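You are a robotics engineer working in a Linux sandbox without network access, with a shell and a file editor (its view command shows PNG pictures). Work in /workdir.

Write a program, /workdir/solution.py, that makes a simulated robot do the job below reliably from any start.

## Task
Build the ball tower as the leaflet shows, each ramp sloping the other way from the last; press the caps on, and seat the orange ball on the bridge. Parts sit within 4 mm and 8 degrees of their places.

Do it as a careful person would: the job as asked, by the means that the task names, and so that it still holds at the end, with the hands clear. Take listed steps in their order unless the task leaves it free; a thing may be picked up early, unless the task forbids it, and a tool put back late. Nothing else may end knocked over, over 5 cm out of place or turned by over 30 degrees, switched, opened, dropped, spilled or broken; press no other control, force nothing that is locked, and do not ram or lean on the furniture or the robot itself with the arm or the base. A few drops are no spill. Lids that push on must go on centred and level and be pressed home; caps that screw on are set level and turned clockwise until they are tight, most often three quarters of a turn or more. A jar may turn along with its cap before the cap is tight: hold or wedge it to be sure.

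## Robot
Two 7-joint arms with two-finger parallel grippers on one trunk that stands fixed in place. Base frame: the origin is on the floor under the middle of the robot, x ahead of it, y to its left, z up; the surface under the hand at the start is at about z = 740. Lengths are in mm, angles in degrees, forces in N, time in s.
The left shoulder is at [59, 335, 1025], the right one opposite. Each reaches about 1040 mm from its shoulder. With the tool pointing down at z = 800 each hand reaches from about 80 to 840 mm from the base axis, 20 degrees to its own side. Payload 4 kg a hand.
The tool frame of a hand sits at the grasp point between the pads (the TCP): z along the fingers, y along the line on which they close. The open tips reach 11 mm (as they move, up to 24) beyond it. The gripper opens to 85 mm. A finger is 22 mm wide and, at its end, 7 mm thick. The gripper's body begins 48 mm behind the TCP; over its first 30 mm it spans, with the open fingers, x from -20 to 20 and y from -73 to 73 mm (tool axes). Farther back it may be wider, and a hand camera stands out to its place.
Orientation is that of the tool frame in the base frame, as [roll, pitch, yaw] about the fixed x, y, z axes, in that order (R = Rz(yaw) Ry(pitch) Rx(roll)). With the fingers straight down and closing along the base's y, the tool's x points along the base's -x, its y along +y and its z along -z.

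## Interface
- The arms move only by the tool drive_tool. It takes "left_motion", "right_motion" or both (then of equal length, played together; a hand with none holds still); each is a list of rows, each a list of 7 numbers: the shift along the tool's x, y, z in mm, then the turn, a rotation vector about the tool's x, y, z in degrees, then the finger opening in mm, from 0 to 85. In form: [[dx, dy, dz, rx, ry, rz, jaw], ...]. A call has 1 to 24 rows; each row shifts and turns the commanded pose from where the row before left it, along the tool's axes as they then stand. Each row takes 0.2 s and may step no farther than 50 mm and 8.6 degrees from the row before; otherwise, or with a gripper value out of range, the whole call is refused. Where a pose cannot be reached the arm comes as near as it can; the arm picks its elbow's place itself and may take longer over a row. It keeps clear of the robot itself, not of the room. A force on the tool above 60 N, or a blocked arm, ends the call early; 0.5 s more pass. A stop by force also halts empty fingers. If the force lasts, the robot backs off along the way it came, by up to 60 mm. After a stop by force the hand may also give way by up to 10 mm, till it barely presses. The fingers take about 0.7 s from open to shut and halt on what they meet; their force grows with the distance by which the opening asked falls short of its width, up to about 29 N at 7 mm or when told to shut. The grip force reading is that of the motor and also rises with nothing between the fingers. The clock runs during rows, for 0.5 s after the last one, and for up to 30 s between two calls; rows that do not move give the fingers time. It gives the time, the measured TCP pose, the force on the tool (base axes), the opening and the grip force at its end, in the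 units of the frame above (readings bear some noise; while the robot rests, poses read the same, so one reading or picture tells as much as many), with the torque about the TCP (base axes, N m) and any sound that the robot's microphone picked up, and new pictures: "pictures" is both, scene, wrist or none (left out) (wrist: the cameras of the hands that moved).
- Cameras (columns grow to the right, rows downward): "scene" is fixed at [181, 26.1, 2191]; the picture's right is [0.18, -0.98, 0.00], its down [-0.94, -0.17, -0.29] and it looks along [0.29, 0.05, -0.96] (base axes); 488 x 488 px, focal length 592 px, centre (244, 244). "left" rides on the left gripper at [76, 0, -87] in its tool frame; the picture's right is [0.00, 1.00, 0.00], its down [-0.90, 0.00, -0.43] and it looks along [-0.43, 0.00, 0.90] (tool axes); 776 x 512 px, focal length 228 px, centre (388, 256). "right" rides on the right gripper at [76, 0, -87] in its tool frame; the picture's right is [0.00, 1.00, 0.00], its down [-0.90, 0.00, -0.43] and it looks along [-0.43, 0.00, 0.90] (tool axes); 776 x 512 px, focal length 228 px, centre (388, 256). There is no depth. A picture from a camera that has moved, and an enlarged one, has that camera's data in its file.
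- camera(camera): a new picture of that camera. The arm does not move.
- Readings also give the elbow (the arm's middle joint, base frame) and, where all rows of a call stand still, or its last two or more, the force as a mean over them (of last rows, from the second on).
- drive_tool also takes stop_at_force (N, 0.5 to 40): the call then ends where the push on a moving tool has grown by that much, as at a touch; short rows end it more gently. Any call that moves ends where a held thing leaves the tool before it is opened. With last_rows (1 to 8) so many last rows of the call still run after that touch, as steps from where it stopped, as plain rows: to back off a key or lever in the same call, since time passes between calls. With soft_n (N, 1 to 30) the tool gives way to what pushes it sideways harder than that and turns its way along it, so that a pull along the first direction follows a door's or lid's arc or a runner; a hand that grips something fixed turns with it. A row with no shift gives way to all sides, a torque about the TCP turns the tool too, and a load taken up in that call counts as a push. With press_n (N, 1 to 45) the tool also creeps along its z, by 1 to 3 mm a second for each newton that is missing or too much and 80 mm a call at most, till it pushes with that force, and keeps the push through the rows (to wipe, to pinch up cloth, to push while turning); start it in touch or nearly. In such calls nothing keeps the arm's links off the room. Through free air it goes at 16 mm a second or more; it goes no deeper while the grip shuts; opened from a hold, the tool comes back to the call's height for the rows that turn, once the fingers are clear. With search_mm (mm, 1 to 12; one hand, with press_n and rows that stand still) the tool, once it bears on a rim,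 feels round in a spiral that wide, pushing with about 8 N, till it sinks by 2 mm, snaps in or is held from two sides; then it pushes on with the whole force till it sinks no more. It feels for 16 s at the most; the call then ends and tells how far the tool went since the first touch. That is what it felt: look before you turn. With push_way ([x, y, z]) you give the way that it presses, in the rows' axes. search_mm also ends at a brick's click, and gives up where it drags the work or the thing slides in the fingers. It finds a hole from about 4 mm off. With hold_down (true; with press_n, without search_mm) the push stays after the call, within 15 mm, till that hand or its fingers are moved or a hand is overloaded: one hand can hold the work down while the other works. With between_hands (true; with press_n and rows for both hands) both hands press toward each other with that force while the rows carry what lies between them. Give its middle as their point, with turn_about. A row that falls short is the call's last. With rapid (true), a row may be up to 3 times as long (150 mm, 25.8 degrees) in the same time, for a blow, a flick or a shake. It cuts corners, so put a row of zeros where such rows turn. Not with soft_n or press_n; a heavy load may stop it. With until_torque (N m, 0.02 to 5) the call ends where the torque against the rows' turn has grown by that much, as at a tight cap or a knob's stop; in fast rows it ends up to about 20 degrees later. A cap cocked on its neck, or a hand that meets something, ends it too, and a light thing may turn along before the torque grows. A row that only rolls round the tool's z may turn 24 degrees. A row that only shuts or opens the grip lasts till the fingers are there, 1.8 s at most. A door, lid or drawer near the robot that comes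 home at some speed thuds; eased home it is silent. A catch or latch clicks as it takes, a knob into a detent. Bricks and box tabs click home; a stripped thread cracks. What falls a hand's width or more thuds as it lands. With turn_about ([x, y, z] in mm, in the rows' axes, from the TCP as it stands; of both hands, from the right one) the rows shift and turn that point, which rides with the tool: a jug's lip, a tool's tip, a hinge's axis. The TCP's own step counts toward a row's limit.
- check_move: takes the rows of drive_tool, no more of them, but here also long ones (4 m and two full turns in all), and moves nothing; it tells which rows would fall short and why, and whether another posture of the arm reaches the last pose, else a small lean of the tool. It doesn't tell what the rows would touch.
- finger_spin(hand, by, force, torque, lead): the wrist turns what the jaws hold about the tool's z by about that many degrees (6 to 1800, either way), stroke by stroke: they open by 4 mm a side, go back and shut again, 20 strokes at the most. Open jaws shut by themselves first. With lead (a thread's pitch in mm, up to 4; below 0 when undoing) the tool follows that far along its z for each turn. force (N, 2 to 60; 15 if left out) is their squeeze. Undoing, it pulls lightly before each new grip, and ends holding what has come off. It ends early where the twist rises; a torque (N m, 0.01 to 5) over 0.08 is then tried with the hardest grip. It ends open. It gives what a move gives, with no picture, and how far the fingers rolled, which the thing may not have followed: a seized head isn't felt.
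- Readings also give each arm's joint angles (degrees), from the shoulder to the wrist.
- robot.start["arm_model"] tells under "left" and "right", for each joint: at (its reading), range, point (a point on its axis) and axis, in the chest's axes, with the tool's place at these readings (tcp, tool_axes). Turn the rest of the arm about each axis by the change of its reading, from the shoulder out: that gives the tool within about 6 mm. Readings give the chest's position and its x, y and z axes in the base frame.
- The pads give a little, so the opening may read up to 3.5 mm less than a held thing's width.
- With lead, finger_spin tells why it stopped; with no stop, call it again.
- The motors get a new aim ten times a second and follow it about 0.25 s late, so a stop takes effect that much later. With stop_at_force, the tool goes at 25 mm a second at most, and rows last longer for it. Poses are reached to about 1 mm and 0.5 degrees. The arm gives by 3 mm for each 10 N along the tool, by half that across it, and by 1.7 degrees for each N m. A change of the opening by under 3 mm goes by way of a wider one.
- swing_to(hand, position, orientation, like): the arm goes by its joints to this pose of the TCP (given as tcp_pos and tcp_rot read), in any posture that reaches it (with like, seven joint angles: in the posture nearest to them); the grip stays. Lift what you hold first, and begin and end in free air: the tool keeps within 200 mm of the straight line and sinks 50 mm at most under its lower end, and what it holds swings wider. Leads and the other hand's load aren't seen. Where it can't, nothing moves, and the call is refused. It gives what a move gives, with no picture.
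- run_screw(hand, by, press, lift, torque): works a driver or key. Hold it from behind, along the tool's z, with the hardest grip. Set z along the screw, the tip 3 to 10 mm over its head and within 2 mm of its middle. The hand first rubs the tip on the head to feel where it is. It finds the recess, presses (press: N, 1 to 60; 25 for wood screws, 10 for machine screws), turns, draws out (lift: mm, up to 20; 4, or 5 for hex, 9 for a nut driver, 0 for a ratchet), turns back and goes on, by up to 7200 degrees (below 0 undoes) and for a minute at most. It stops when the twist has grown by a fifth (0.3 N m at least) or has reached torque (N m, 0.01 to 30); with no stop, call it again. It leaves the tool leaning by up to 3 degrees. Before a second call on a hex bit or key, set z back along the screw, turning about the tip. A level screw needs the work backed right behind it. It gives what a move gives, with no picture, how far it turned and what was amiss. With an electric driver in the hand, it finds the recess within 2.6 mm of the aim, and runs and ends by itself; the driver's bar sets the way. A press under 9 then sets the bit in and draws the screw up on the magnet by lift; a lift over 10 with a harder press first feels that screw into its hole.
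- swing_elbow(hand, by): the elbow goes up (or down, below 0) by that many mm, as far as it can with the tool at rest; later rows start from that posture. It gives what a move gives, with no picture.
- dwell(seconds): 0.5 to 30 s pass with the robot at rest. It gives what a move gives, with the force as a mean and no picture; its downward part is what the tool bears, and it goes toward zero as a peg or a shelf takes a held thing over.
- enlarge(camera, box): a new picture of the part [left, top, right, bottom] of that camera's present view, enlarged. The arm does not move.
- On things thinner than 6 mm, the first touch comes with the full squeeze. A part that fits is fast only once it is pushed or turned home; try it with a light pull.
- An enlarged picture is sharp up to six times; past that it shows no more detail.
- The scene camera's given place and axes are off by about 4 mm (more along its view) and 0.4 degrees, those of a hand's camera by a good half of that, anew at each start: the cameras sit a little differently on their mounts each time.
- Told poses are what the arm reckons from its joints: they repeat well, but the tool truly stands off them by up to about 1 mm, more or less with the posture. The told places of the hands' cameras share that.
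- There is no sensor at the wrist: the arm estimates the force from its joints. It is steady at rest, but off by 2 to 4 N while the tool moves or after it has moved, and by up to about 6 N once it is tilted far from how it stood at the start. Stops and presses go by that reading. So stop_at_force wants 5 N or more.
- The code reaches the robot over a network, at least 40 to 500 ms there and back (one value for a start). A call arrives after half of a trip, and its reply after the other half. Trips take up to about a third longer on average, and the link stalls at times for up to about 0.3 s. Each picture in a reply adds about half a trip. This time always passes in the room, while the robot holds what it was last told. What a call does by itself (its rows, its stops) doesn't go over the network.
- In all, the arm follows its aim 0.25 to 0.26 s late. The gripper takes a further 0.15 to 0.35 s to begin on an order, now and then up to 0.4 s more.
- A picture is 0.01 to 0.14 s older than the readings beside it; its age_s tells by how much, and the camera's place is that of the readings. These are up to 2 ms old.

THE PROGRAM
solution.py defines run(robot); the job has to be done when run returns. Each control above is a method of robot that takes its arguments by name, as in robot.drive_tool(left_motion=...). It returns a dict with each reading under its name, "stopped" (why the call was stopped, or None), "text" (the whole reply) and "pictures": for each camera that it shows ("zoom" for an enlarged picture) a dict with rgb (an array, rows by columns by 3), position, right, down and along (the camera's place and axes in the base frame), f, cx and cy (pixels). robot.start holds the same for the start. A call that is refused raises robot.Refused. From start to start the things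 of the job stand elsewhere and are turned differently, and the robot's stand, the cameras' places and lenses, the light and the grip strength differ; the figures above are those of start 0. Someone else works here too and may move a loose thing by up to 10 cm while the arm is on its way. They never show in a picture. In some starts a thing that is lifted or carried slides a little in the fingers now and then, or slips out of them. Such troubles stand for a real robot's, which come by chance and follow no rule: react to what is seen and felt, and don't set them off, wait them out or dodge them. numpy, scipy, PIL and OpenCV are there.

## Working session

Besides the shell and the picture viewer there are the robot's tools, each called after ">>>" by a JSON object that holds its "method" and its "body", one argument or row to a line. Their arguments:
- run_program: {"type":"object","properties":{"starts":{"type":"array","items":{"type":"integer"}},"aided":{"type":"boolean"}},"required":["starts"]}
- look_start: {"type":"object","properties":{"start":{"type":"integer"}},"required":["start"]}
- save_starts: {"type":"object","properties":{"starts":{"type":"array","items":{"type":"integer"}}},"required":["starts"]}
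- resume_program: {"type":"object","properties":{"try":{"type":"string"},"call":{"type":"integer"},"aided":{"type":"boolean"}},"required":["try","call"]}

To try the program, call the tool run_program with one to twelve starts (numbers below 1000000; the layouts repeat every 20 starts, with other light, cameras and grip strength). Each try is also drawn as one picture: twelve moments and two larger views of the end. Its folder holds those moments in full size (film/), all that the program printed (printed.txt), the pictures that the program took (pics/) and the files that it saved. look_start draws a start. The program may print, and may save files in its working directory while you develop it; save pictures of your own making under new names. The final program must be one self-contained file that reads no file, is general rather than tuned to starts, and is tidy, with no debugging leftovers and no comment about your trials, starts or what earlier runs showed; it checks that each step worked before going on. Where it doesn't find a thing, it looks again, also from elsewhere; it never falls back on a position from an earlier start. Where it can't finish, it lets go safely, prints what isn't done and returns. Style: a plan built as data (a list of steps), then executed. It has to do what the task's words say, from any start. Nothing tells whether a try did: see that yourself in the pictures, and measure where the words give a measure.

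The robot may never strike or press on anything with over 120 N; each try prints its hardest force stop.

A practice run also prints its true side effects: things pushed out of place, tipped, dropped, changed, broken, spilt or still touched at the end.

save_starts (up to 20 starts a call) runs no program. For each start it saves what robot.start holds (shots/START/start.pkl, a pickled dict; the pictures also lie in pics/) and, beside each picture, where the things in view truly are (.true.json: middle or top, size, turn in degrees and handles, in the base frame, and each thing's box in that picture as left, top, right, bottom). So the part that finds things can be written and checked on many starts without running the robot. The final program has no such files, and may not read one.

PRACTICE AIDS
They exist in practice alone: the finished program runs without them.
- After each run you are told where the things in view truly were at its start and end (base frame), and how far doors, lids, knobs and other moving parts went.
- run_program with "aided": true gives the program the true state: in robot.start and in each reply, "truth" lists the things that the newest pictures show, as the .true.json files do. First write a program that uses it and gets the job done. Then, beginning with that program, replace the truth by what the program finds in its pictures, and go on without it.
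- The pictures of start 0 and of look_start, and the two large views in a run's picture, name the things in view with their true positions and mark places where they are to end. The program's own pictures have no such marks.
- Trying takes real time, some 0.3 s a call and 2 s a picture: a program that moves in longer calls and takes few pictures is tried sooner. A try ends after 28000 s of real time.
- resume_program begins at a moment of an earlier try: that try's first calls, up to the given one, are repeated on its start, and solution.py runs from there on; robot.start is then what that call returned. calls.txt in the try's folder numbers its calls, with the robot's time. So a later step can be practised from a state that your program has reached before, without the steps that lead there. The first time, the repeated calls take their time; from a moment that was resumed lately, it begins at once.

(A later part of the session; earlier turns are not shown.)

View /workdir/v/a.png

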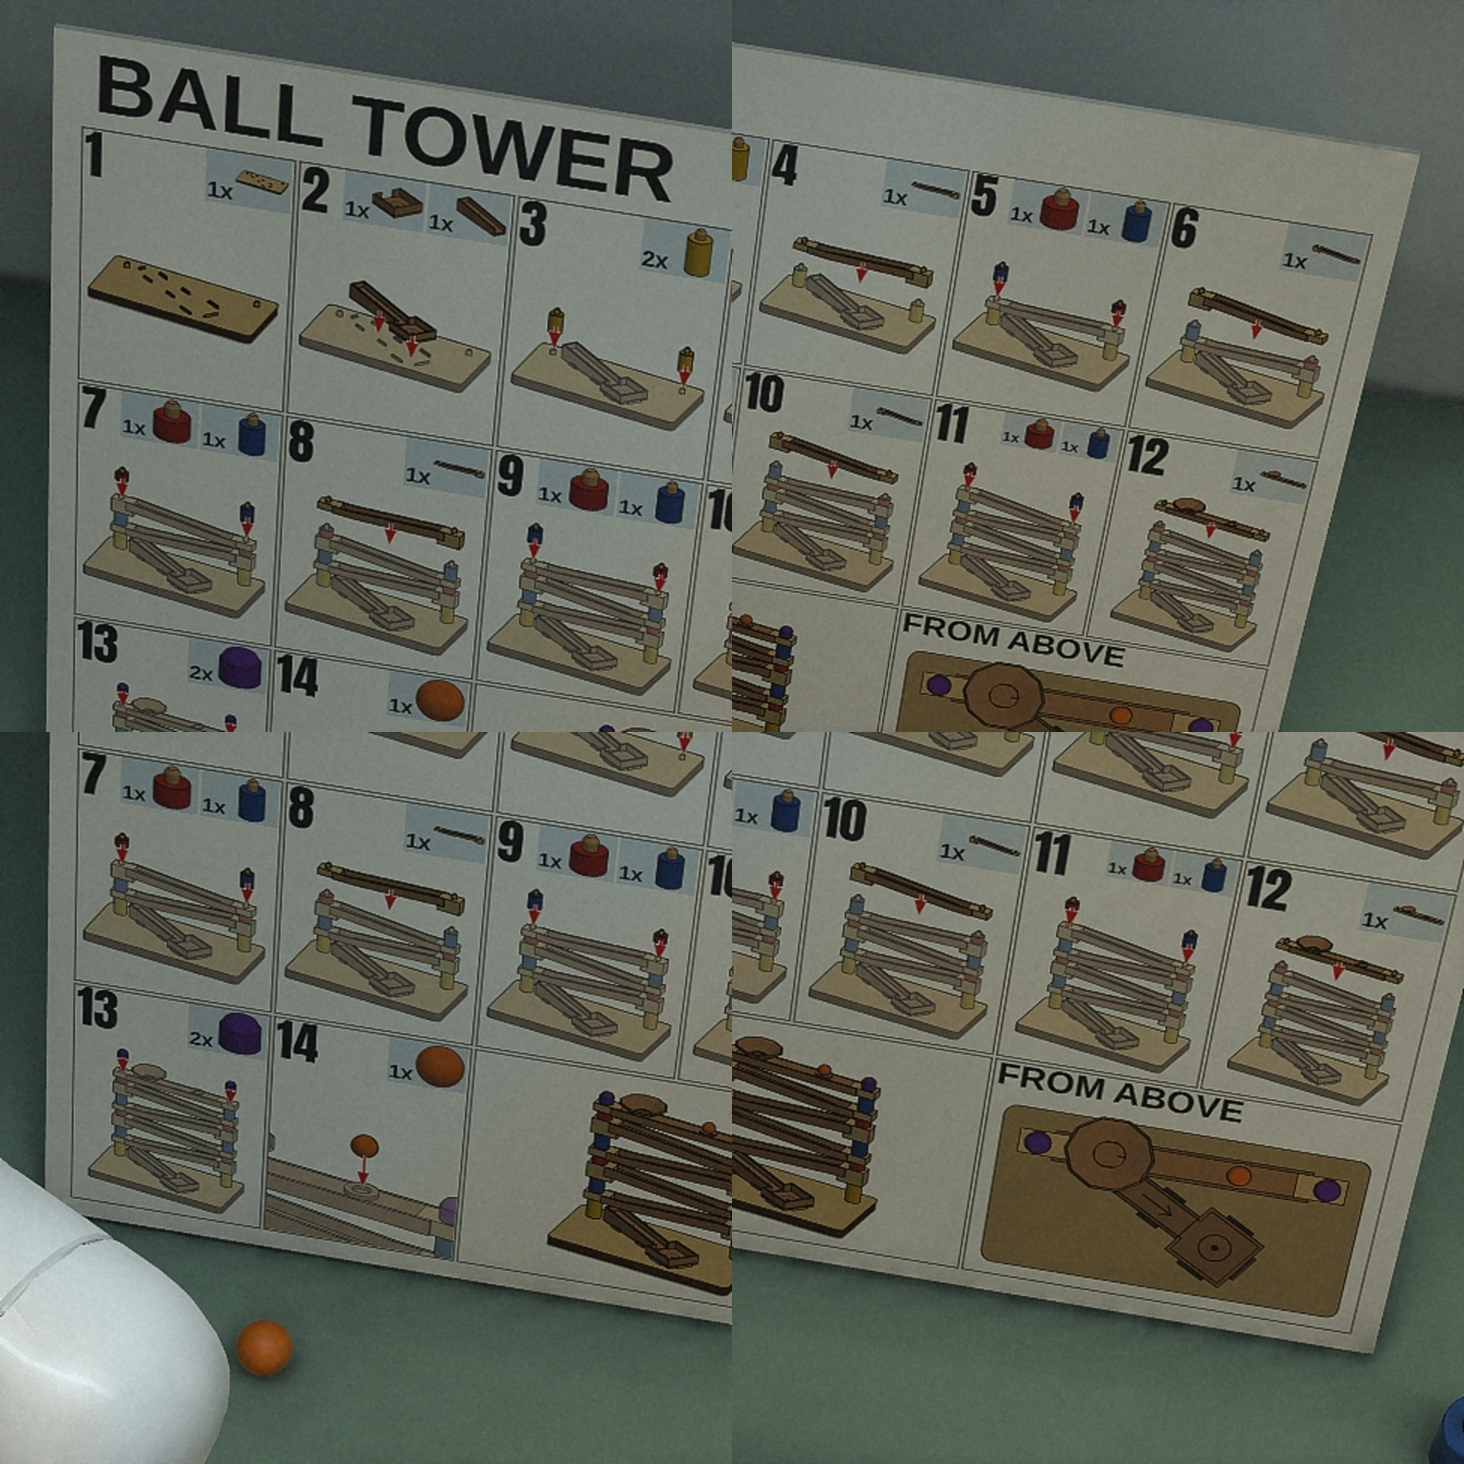

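View /workdir/runs/002_start0/film.png

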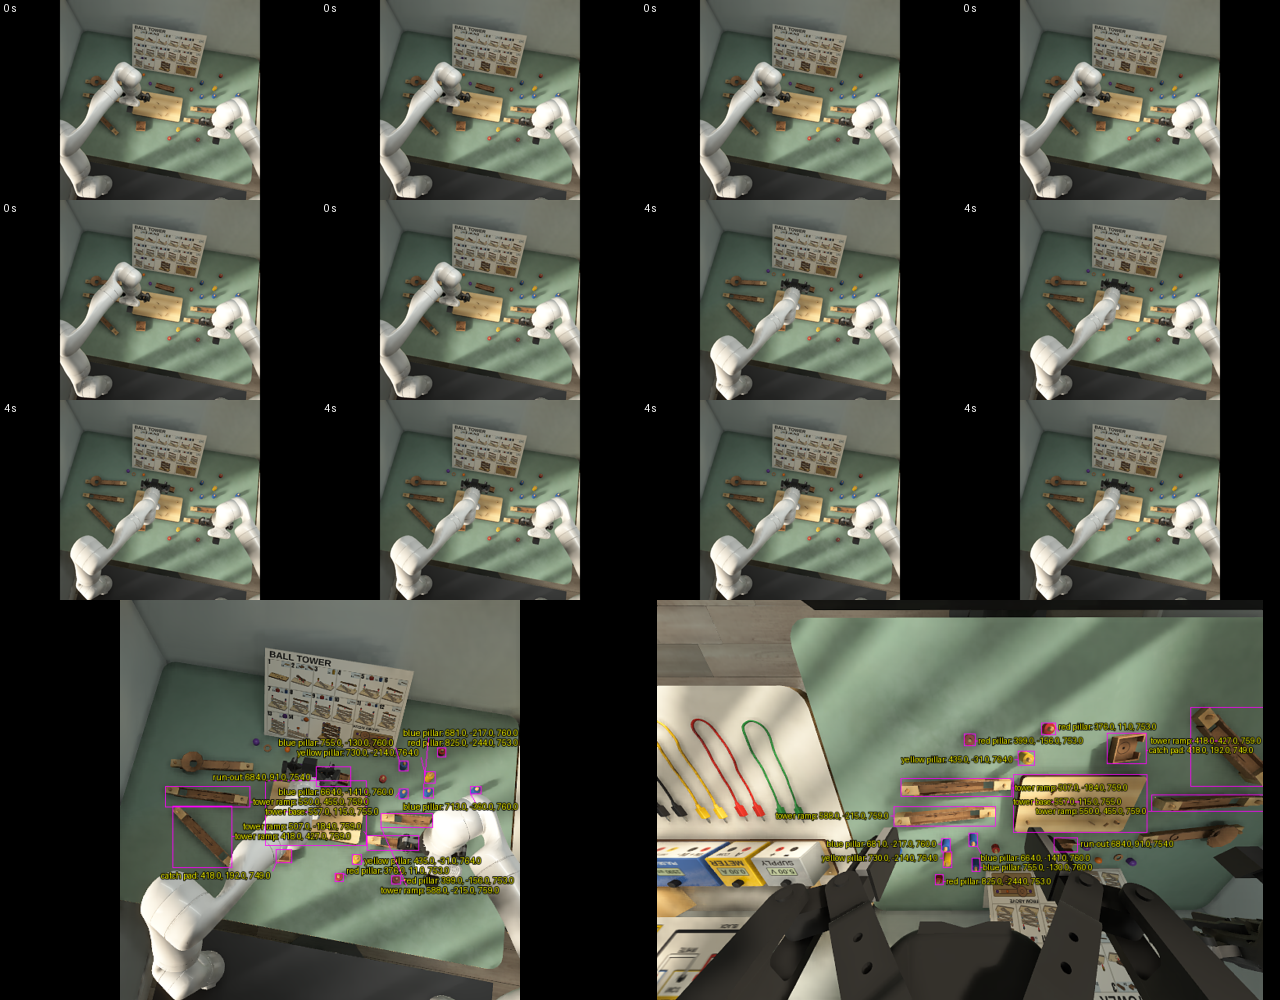

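```bash
cd /workdir; mkdir -p dev; cat > dev/xlib.py <<'EOF'
import numpy as np, pickle, time
from scipy.spatial.transform import Rotation as Rot
def R_of(rpy): return Rot.from_euler('xyz', rpy, degrees=True).as_matrix()
def rot(ax,a): return Rot.from_euler(ax,a,degrees=True).as_matrix()
def down(yaw, tilt=0):
    """tool x points along yaw; tilt>0 leans the tool z toward +x of the tool"""
    return rot('z',yaw)@rot('x',180)@rot('y',tilt)
CAMP=np.array([76,0,-87.])
class X:
    def __init__(s,robot):
        s.r=robot; s.st=robot.start; s.jaw={'left':85,'right':85}; s.log=[]
    def pose(s,h): return np.array(s.st[h+'_tcp_pos']),R_of(s.st[h+'_tcp_rot'])
    def rows(s,h,p,R,jaw,step=45,via=None):
        p0,R0=s.pose(h)
        rv=Rot.from_matrix(R0.T@R).as_rotvec()
        if via is not None and np.sign(rv[2])!=via:
            a=np.linalg.norm(rv); rv=rv*(a-2*np.pi)/a
        n=int(max(np.ceil(np.linalg.norm(p-p0)/step),np.ceil(np.degrees(np.linalg.norm(rv))/8),1))
        rows=[];Rc=R0
        for i in range(n):
            rows.append([float(x) for x in list(Rc.T@(p-p0)/n)+list(np.degrees(rv)/n)+[jaw]]); Rc=Rc@Rot.from_rotvec(rv/n).as_matrix()
        return rows
    def go(s,h,p,R=None,jaw=None,step=45,via=None,**kw):
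        if jaw is not None: s.jaw[h]=jaw
        if R is None: R=s.pose(h)[1]
        rows=s.rows(h,np.array(p,float),R,s.jaw[h],step,via)
        for i in range(0,len(rows),24):
            s.st=s.r.drive_tool(**{h+'_motion':rows[i:i+24]},**kw)
            if s.st['stopped']: break
        s.show(h,p)
        return s.st
    def grip(s,h,jaw,n=1,**kw):
        s.jaw[h]=jaw
        s.st=s.r.drive_tool(**{h+'_motion':[[0,0,0,0,0,0,jaw]]*n},**kw); s.show(h,'grip')
    def show(s,h,tag=''):
        st=s.st
        extra=[l for l in st['text'].split('\n') if not l.startswith(('left_','right_','chest','time'))]
        print('t%.1f'%st['time'],h,tag if isinstance(tag,str) else np.round(tag,1),'->',st[h+'_tcp_pos'],st[h+'_tcp_rot'],'F',st[h+'_contact_force'],'T',st[h+'_torque'],'w',st[h+'_grip_width'],st[h+'_finger_force'],'q',st[h+'_joint angles'],'el',st[h+'_elbow'],st['stopped'],extra)
    def proj(s,h,P):
        p,R=s.pose(h); q=R.T@(np.array(P,float)-p)-CAMP
        z=q@[-.4308,0,.9025]
        return 388+227.8*q[1]/z,256+227.8*(q@[-.9025,0,-.4308])/z
    def snap(s,h,tag,P=None,zoom=1):
        if P is None:
            r=s.r.camera(camera=h); pic=r['pictures'][h]
        else:
            u,v=s.proj(h,P) if len(P)==3 else P
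            w,hh=388/zoom,256/zoom
            u=min(max(u,w),776-w); v=min(max(v,hh),512-hh)
            r=s.r.enlarge(camera=h,box=[int(round(u-w)),int(round(v-hh)),int(round(u+w)),int(round(v+hh))]); pic=r['pictures']['zoom']
        s.log.append(dict(tag=tag,pic=pic,truth=r.get('truth'),st={k:v for k,v in s.st.items() if k not in('pictures',)},hand=h))
        return pic
    def save(s): pickle.dump(s.log,open('log.pkl','wb'))
EOF
cat > dev/e1.py <<'EOF'
def run(robot):
    x=X(robot); L='left'; Rr='right'
    def cam_at(h,C,R,**k): x.go(h,np.array(C)-R@CAMP,R,**k)
    x.go(Rr,[450,-400,1050])
    D=down(180)
    cam_at(L,[557,115,1000],D); x.snap(L,'base_top',[557,115,758],2.4)
    cam_at(L,[590,200,930],D); x.snap(L,'base_A',[590,200,758],3)
    x.snap(L,'base_A_full')
    cam_at(L,[550,80,930],D); x.snap(L,'base_mid',[550,80,758],3)
    cam_at(L,[418,192,900],D); x.snap(L,'catch_top',[418,192,750],4)
    cam_at(L,[500,230,900],D); x.snap(L,'peg_obl',[595,230,763],6)
    cam_at(L,[684,91,900],D); x.snap(L,'runout_top',[684,91,750],3)
    x.snap(L,'runout_full')
    cam_at(L,[590,91,900],D); x.snap(L,'runout_obl',[684,91,750],4)
    cam_at(L,[660,250,900],D); x.snap(L,'balls',[730,250,750],3)
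    x.snap(L,'balls_full')
    cam_at(L,[550,455,950],D); x.snap(L,'ramp_top',[550,455,760],2.4)
    x.snap(L,'ramp_top_a',[550,560,760],6); x.snap(L,'ramp_top_b',[550,350,760],6)
    cam_at(L,[655,455,950],D); x.snap(L,'bridge_top',[655,455,760],2.4)
    x.snap(L,'bridge_top_a',[655,520,760],6); x.snap(L,'bridge_top_b',[655,370,760],6)
    cam_at(L,[380,455,900],D); x.snap(L,'ramp_obl',[550,455,760],2.4)
    x.snap(L,'ramp_obl_a',[550,560,760],6); x.snap(L,'ramp_obl_b',[550,350,760],6)
    x.snap(L,'bridge_obl',[655,455,760],3.5)
    x.save()
EOF
cat dev/xlib.py dev/e1.py > solution.py
cat > dev/sheet.py <<'EOF'
import sys,pickle,cv2,numpy as np
def sheet(ims,out,cols=2,scale=1.0):
    H=max(i.shape[0] for i in ims);W=max(i.shape[1] for i in ims)
    rows=(len(ims)+cols-1)//cols
    M=np.zeros((rows*H,cols*W,3),np.uint8)
    for k,i in enumerate(ims): M[k//cols*H:k//cols*H+i.shape[0],k%cols*W:k%cols*W+i.shape[1]]=i
    if scale!=1: M=cv2.resize(M,None,fx=scale,fy=scale,interpolation=cv2.INTER_AREA)
    cv2.imwrite(out,M[...,::-1])
if __name__=='__main__':
    L=pickle.load(open(sys.argv[1]+'/log.pkl','rb'))
    ims=[]
    for t in sys.argv[2:]:
        e=[e for e in L if e['tag']==t][0]
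        im=e['pic']['rgb'].copy(); cv2.putText(im,t,(5,20),0,0.6,(255,255,0),1); ims.append(im)
    sheet(ims,'/workdir/v/a.png')
EOF
```

```text
(no output)
```

>>> {"method": "run_program", "body": {
  "starts": [0],
  "aided": true
}}

```text
start 0: the program ran to its end; ended at 33 s after 33 calls; force stops 0; side effects: none; picture: runs/003_start0/film.png
truly, at the start (base frame, mm): tower base middle [557.0, 115.0, 755.0], turned -90.0 degrees; run-out middle [684.0, 91.0, 754.0], turned -98.0 degrees; catch pad middle [418.0, 192.0, 749.0], turned -82.0 degrees; yellow pillar middle [435.0, -31.0, 764.0], turned -87.0 degrees; yellow pillar middle [730.0, -214.0, 764.0], turned 157.0 degrees; tower ramp middle [418.0, 427.0, 759.0], turned 56.0 degrees; blue pillar middle [713.0, -360.0, 760.0], turned 102.0 degrees; red pillar middle [376.0, 11.0, 753.0], turned 123.0 degrees; tower ramp middle [507.0, -184.0, 759.0], turned -88.0 degrees; blue pillar middle [664.0, -141.0, 760.0], turned 32.0 degrees; red pillar middle [825.0, -244.0, 753.0], turned -25.0 degrees; tower ramp middle [550.0, 455.0, 759.0], turned -89.0 degrees; blue pillar middle [755.0, -130.0, 760.0], turned 99.0 degrees; red pillar middle [399.0, -156.0, 753.0], turned 159.0 degrees; tower ramp middle [588.0, -215.0, 759.0], turned -86.0 degrees; blue pillar middle [681.0, -217.0, 760.0], turned -69.0 degrees
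truly, at the end (base frame, mm): tower base middle [557.0, 115.0, 755.0], turned -90.0 degrees; run-out middle [684.0, 91.0, 754.0], turned -98.0 degrees; catch pad middle [418.0, 192.0, 749.0], turned -82.0 degrees; yellow pillar middle [435.0, -31.0, 764.0], turned -87.0 degrees; yellow pillar middle [730.0, -214.0, 764.0], turned 157.0 degrees; tower ramp middle [418.0, 427.0, 759.0], turned 56.0 degrees; blue pillar middle [713.0, -360.0, 760.0], turned 102.0 degrees; red pillar middle [376.0, 11.0, 753.0], turned 123.0 degrees; tower ramp middle [507.0, -184.0, 759.0], turned -88.0 degrees; blue pillar middle [664.0, -141.0, 760.0], turned 32.0 degrees; red pillar middle [825.0, -244.0, 753.0], turned -25.0 degrees; tower ramp middle [550.0, 455.0, 759.0], turned -89.0 degrees; blue pillar middle [755.0, -130.0, 760.0], turned 99.0 degrees; red pillar middle [399.0, -156.0, 753.0], turned 159.0 degrees; tower ramp middle [588.0, -215.0, 759.0], turned -86.0 degrees; blue pillar middle [681.0, -217.0, 760.0], turned -69.0 degrees
 -0.01, -0.02] w 85.3 0.1 q [12.6, 55.1, -26.2, 61.7, 23.3, 68.0, 142.4] el [396.2, 261.0, 1268.0] None ["left joints allow a turn about the tool's z of: [40.0, -360.0]"]
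t10.9 left [494. 192. 813.] -> [493.6, 193.1, 812.2] [-179.9, 0.1, -179.9] F [1.4, 1.8, 0.3] T [-0.16, 0.22, -0.02] w 85.3 0.1 q [0.1, 40.1, -26.3, 102.4, 24.6, 43.2, 140.7] el [329.0, 336.1, 1349.1] None ["left joints allow a turn about the tool's z of: [70.0, -360.0]"]
t12.5 left [576. 230. 813.] -> [576.3, 228.9, 813.0] [-179.8, -0.3, 179.5] F [-0.6, -0.4, 0.9] T [0.17, -0.07, 0.06] w 85.3 0.0 q [-5.0, 47.3, -27.4, 86.7, 24.9, 52.4, 150.2] el [365.0, 362.9, 1311.9] None ["left joints allow a turn about the tool's z of: [50.0, -360.0]"]
t16.1 left [760.  91. 813.] -> [752.5, 98.6, 813.9] [-179.9, 0.3, -179.9] F [-0.5, 0.1, 1.0] T [0.01, -0.12, -0.05] w 85.3 0.1 q [18.2, 82.3, -24.5, 1.1, 24.5, 96.4, 161.2] el [456.9, 204.9, 1084.0] None ['left hand out of reach, approached as far as the arm can: row 6 (row 6: joint 4 at its end (1 is at the shoulder); short by 11.0 mm and 0.0 degrees)', "left joints allow a turn about the tool's z of: [10.0, -330.0]"]
t19.4 left [666.  91. 813.] -> [666.1, 89.5, 811.5] [-179.9, 0.2, -179.9] F [0.6, 0.1, 1.6] T [0.11, 0.13, 0.06] w 85.3 0.2 q [12.2, 61.5, -25.1, 52.9, 23.5, 69.5, 146.5] el [421.9, 258.0, 1228.0] None ["left joints allow a turn about the tool's z of: [40.0, -360.0]"]
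t21.8 left [736. 250. 813.] -> [736.0, 249.8, 815.5] [179.7, 0.1, 180.0] F [-0.1, 0.3, 1.6] T [0.17, 0.11, -0.03] w 85.3 0.1 q [-0.6, 66.2, -25.6, 41.0, 24.3, 76.3, 163.6] el [444.0, 340.1, 1196.9] None ["left joints allow a turn about the tool's z of: [10.0, -360.0]"]
t25.0 left [626. 455. 863.] -> [626.5, 455.7, 859.9] [-179.8, -0.2, 180.0] F [-0.9, -0.4, -0.2] T [0.05, -0.05, -0.09] w 85.3 0.0 q [-30.2, 51.8, -36.8, 70.6, 30.4, 67.4, 172.6] el [340.0, 501.0, 1288.0] None ["left joints allow a turn about the tool's z of: [10.0, -360.0]"]
t28.0 left [731. 455. 863.] -> [730.3, 455.9, 865.6] [179.8, 0.1, 179.9] F [1.3, 1.0, -0.6] T [-0.12, 0.32, -0.16] w 85.3 0.1 q [-22.3, 68.3, -50.7, 35.8, 46.2, 87.3, 175.4] el [417.0, 485.0, 1185.0] None ["left joints allow a turn about the tool's z of: [0.0, -360.0]"]
t31.7 left [456. 455. 813.] -> [456.6, 453.9, 812.5] [-179.8, -0.2, -180.0] F [1.0, -0.3, 0.1] T [0.15, 0.18, -0.03] w 85.3 0.1 q [-52.1, 47.1, -54.3, 109.1, 49.4, 51.3, 152.2] el [241.1, 574.9, 1315.0] None ["left joints allow a turn about the tool's z of: [40.0, -360.0]"]
```

```bash
cd /workdir; ls runs/003_start0; python3 dev/sheet.py runs/003_start0 base_top base_A base_mid peg_obl catch_top runout_top; python3 -c "
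import pickle
L=pickle.load(open('runs/003_start0/log.pkl','rb'))
for e in L: print(e['tag'],[(t['name'],t['centre'],t['size'],t['yaw']) for t in e['truth'] if not any(k in t['name'] for k in ['pillar','ramp','base','run-out','catch'])], len(e['truth']))
"
```

```text
calls.txt
film
film.png
log.pkl
pics
printed.txt
solution.py
base_top [] 16
base_A [] 16
base_A_full [] 16
base_mid [] 16
catch_top [] 16
peg_obl [] 16
runout_top [] 16
runout_full [] 16
runout_obl [] 16
balls [] 16
balls_full [] 16
ramp_top [] 16
ramp_top_a [] 16
ramp_top_b [] 16
bridge_top [] 16
bridge_top_a [] 16
bridge_top_b [] 16
ramp_obl [] 16
ramp_obl_a [] 16
ramp_obl_b [] 16
bridge_obl [] 16
```

View /workdir/v/a.png

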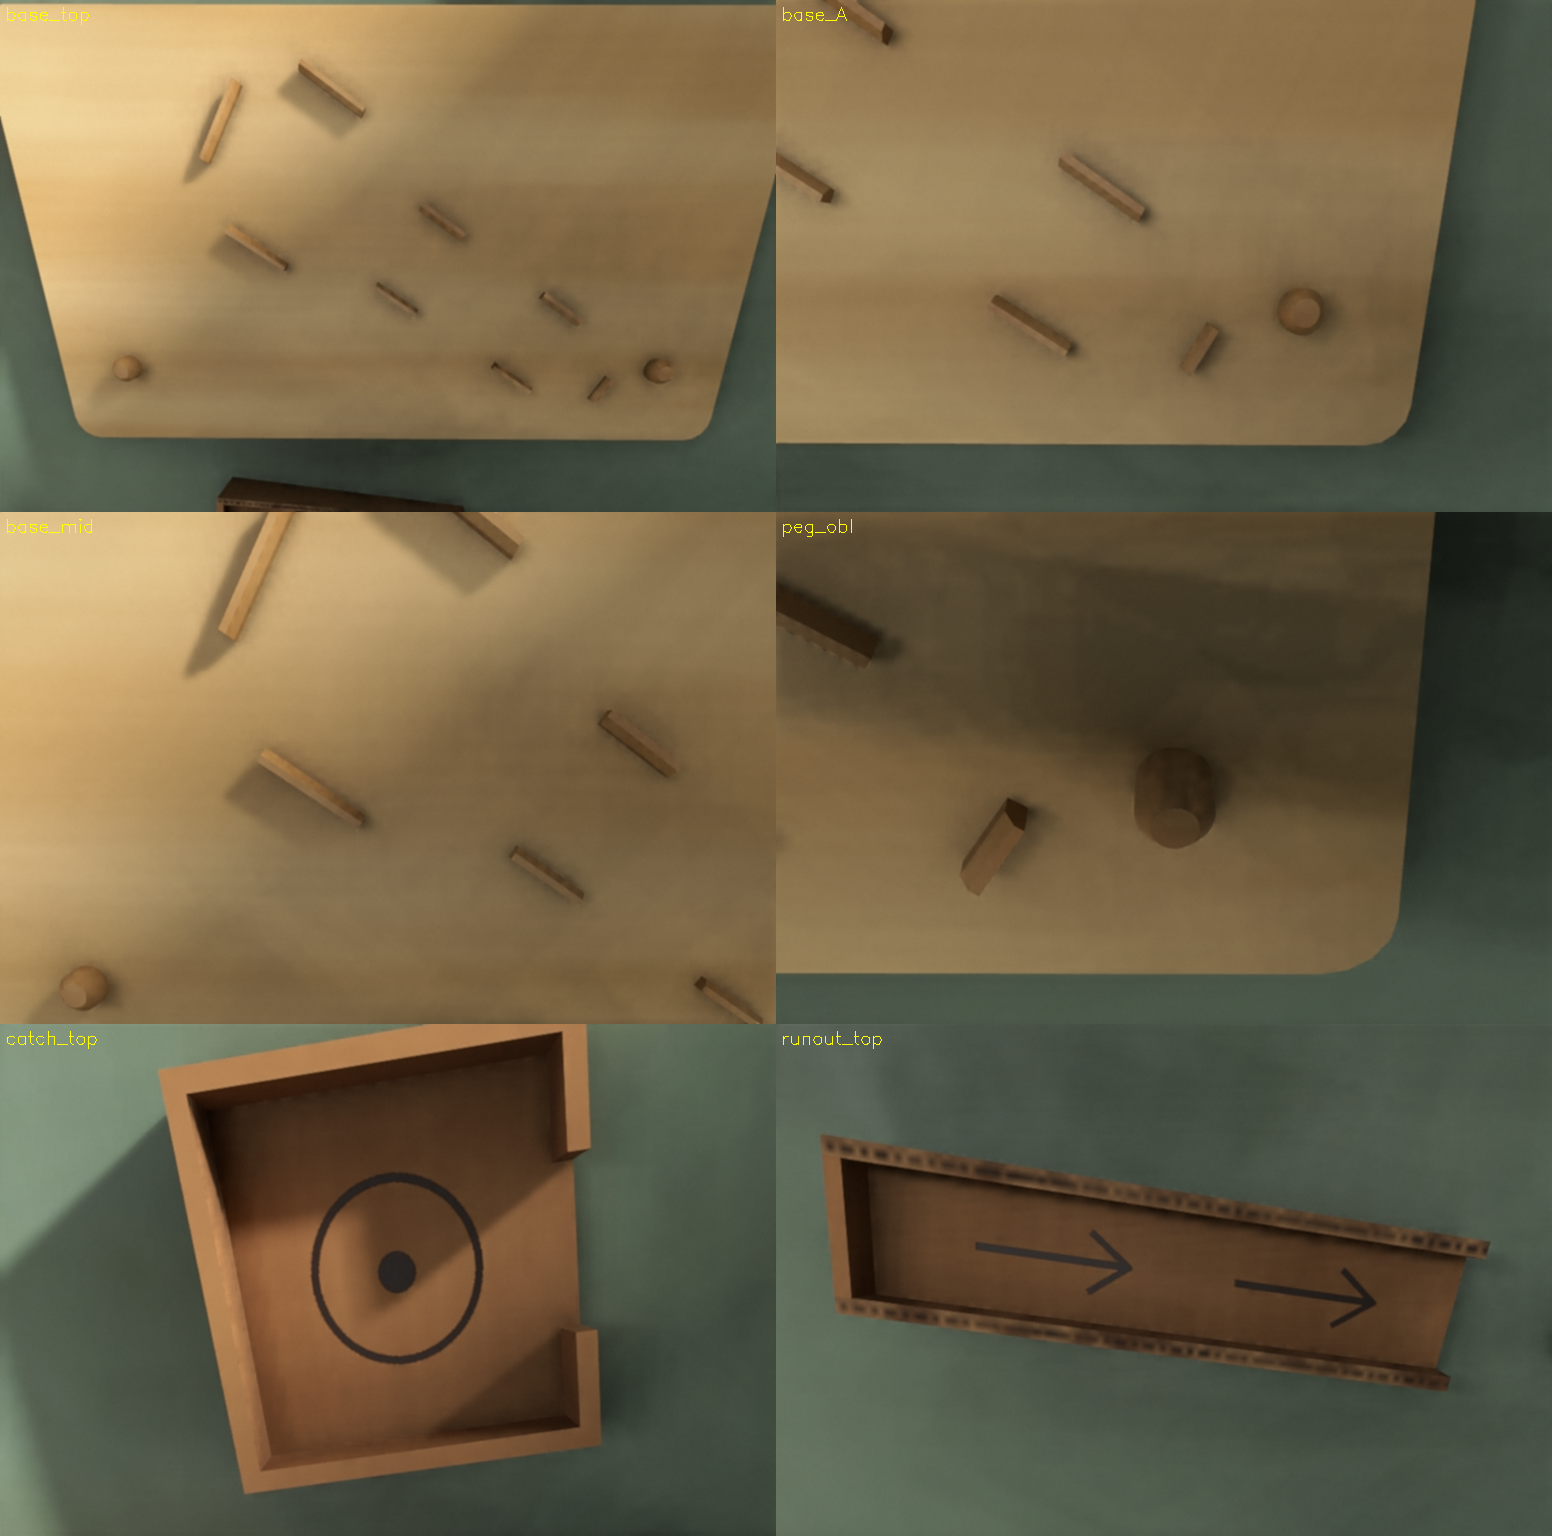

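```bash
cd /workdir; python3 dev/sheet.py runs/003_start0 ramp_top ramp_obl ramp_top_a ramp_top_b ramp_obl_a ramp_obl_b; cp v/a.png v/b.png; python3 dev/sheet.py runs/003_start0 bridge_top bridge_obl bridge_top_a bridge_top_b balls runout_obl
```

```text
(no output)
```

View /workdir/v/b.png

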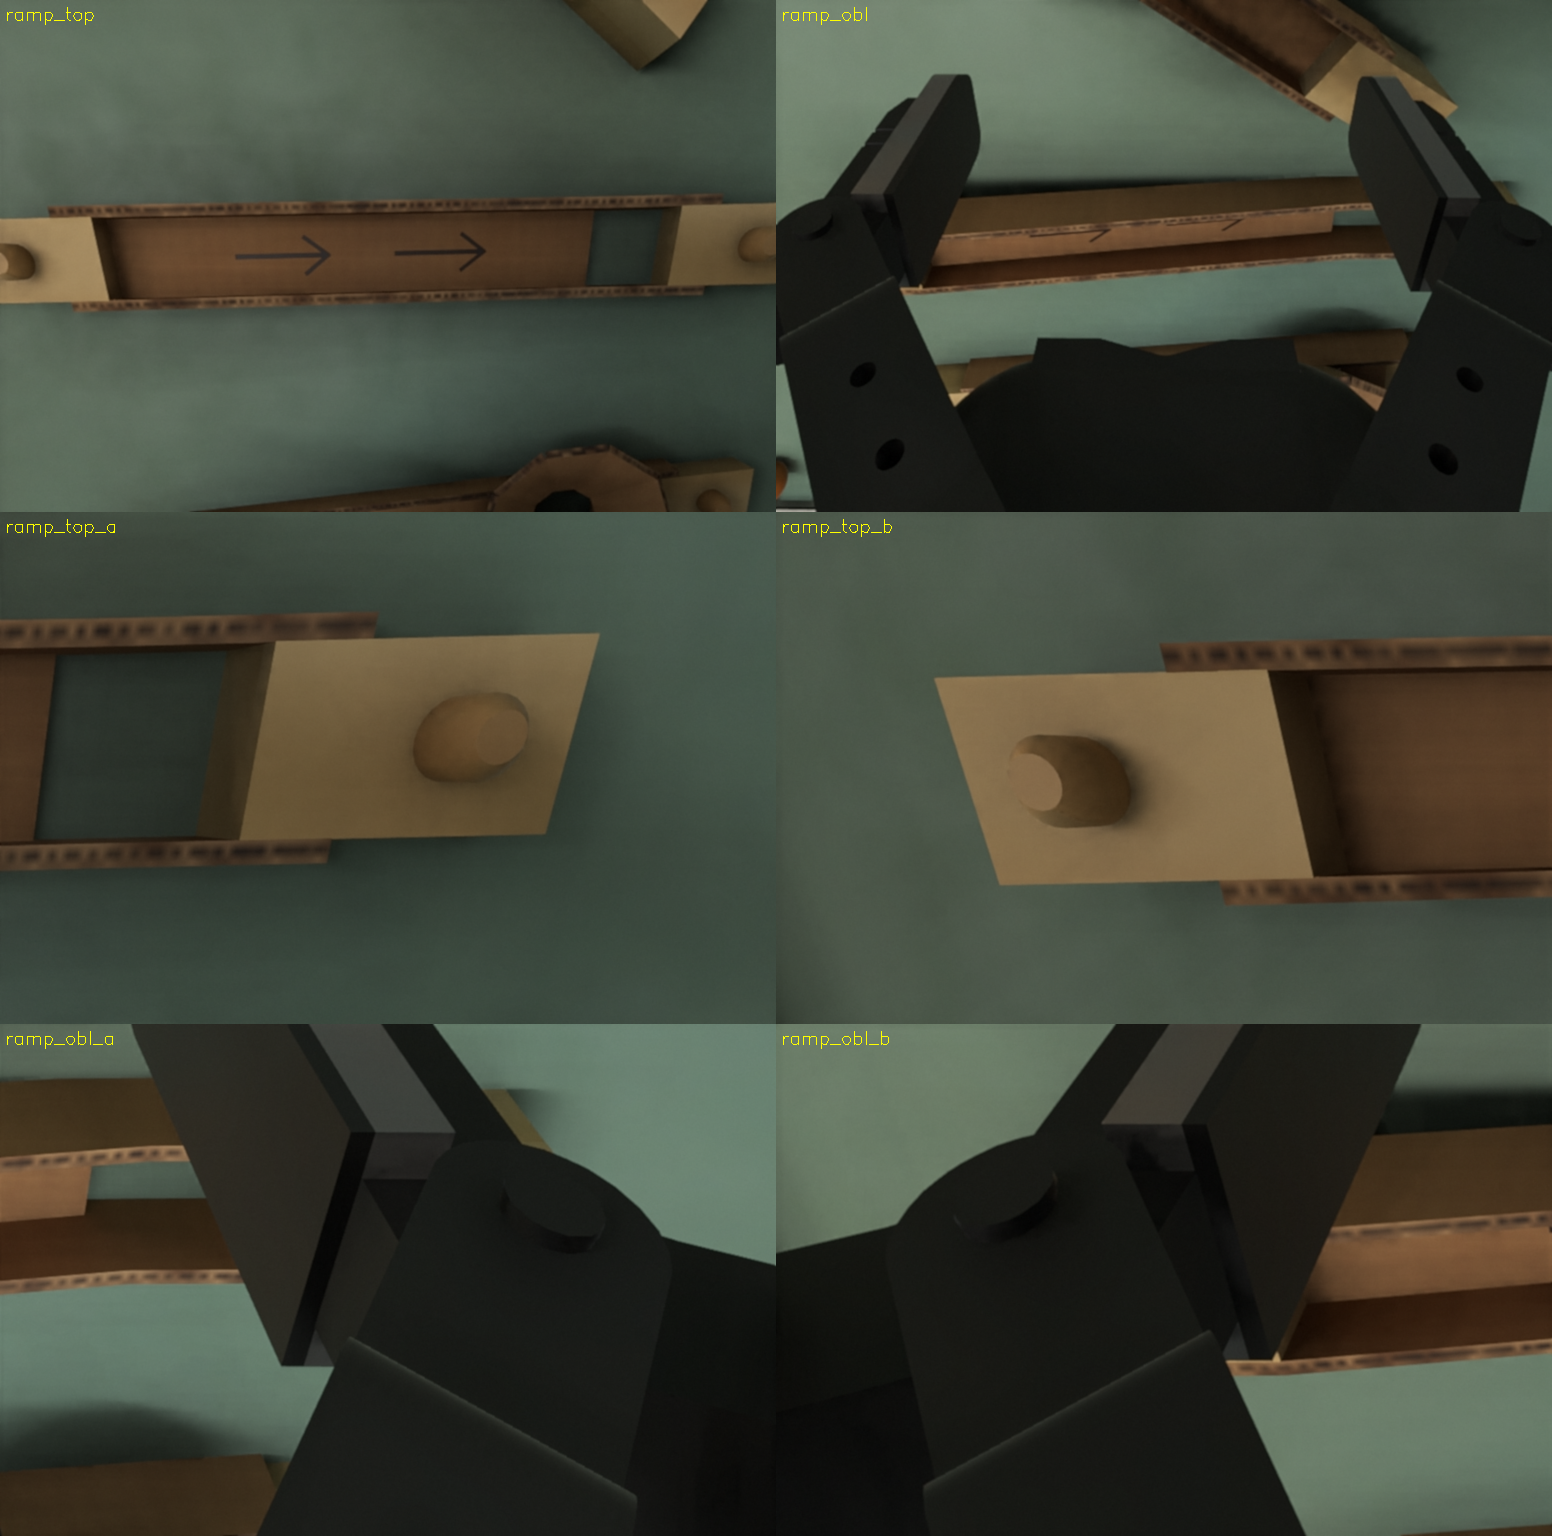

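View /workdir/v/a.png

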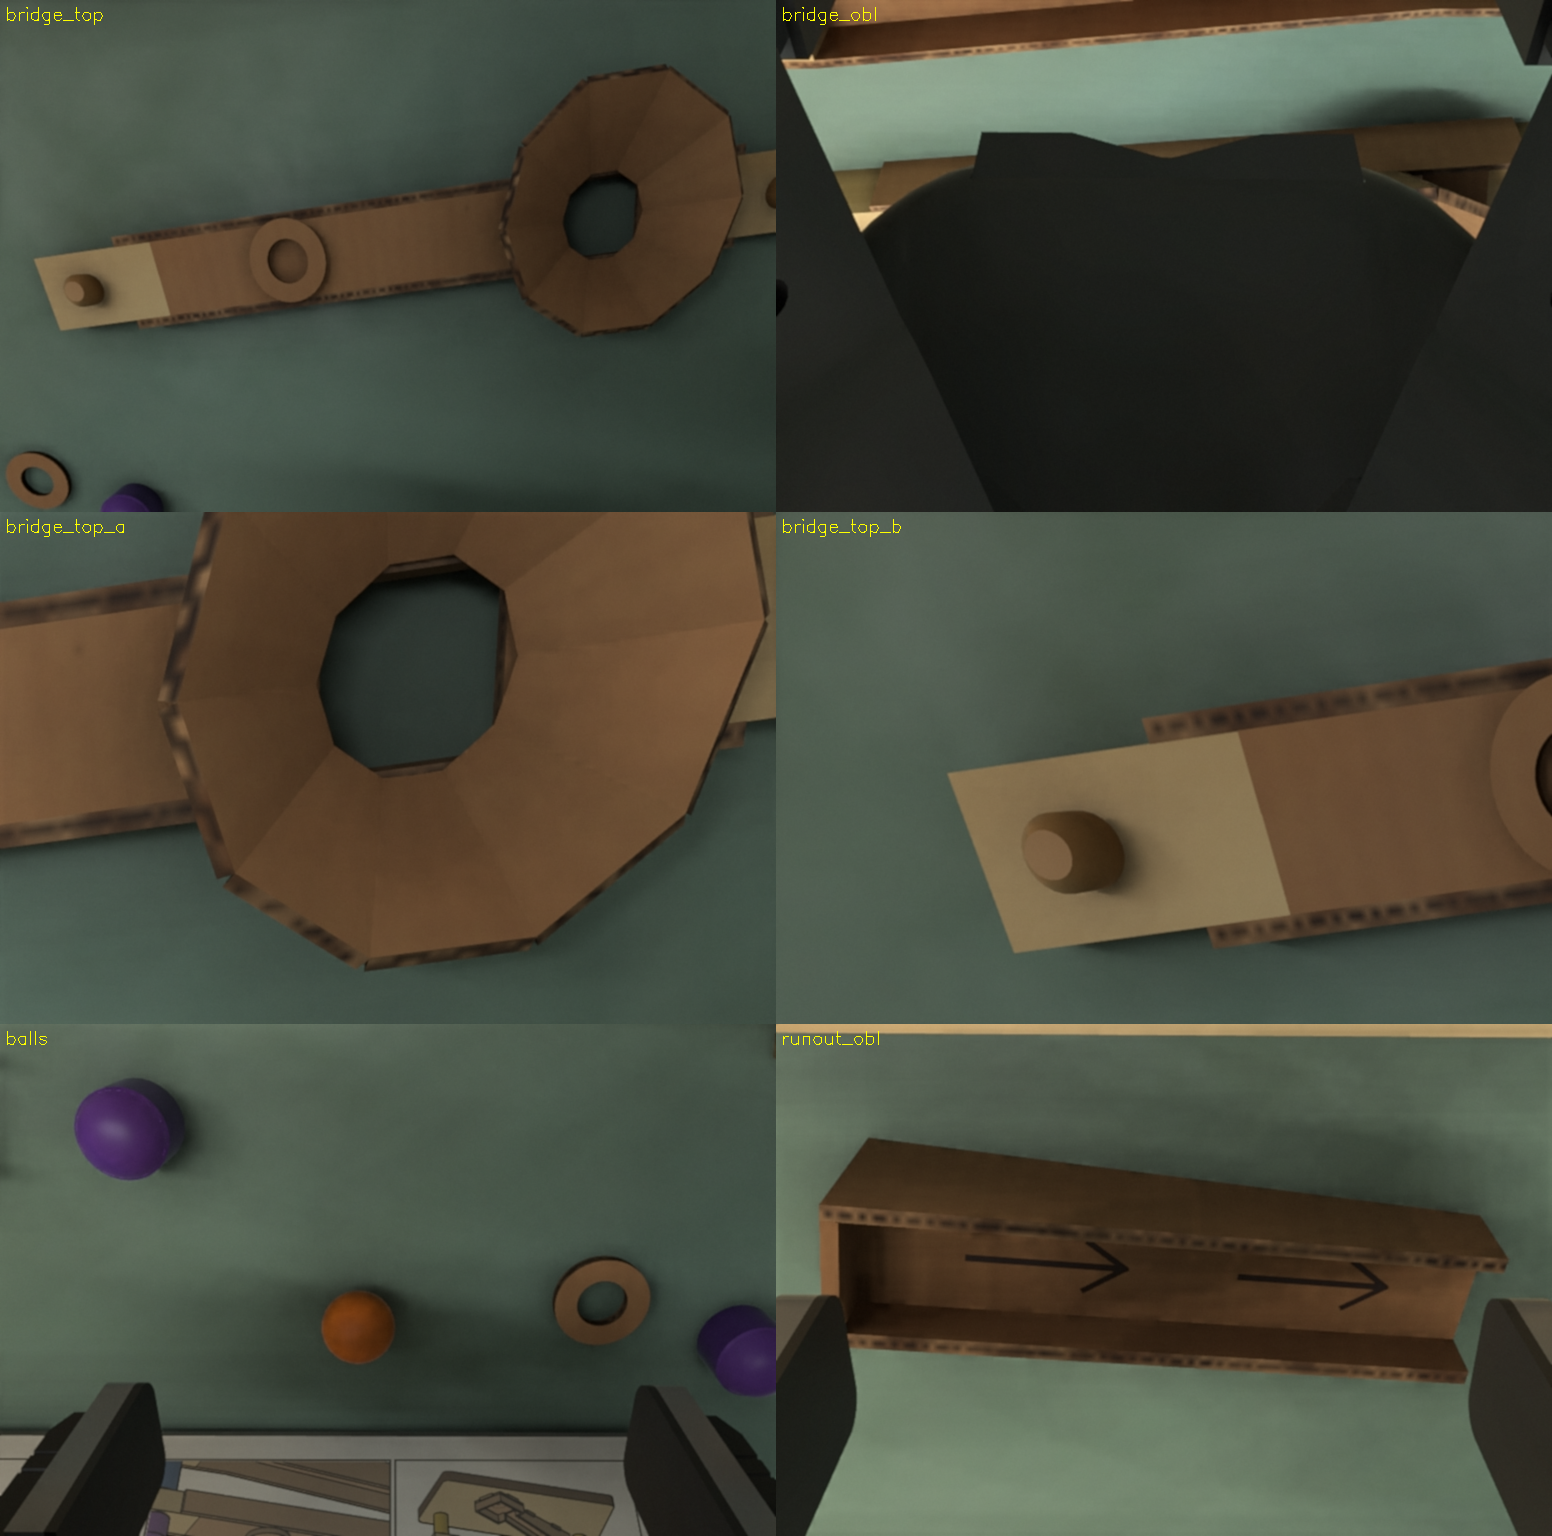

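```bash
cd /workdir; python3 -c "
from PIL import Image
for g in range(2):
    M=Image.new('RGB',(1552,1536))
    for i in range(6):
        s=8+g*6+i
        im=Image.open(f'shots/{s}/pics/000_left.png')
        M.paste(im,((i%2)*776,(i//2)*512))
    M.save(f'v/w{g}.png')
M=Image.new('RGB',(1952,1464))
for i in range(12):
    M.paste(Image.open(f'shots/{8+i}/pics/000_scene.png'),((i%4)*488,(i//4)*488))
M.save('v/a.png')
import json
S=set()
for s in range(20):
    for t in json.load(open(f'shots/{s}/pics/000_scene.true.json'))['things']: S.add((t['name'],tuple(t['size']),tuple(t['foot_top_z']),t['tilt']))
print(S)
"
```

```text
{('tower ramp', (260.0, 29.0, 38.0), (740.0, 778.0), 0), ('tower base', (290.0, 154.0, 30.0), (740.0, 770.0), 0), ('run-out', (122.0, 29.0, 28.0), (740.0, 768.0), 0), ('yellow pillar', (23.0, 23.0, 48.0), (740.0, 788.0), 0), ('catch pad', (56.0, 56.0, 18.0), (740.0, 758.0), 0), ('blue pillar', (23.0, 23.0, 40.0), (740.0, 780.0), 0), ('red pillar', (23.0, 23.0, 26.0), (740.0, 766.0), 0)}
```

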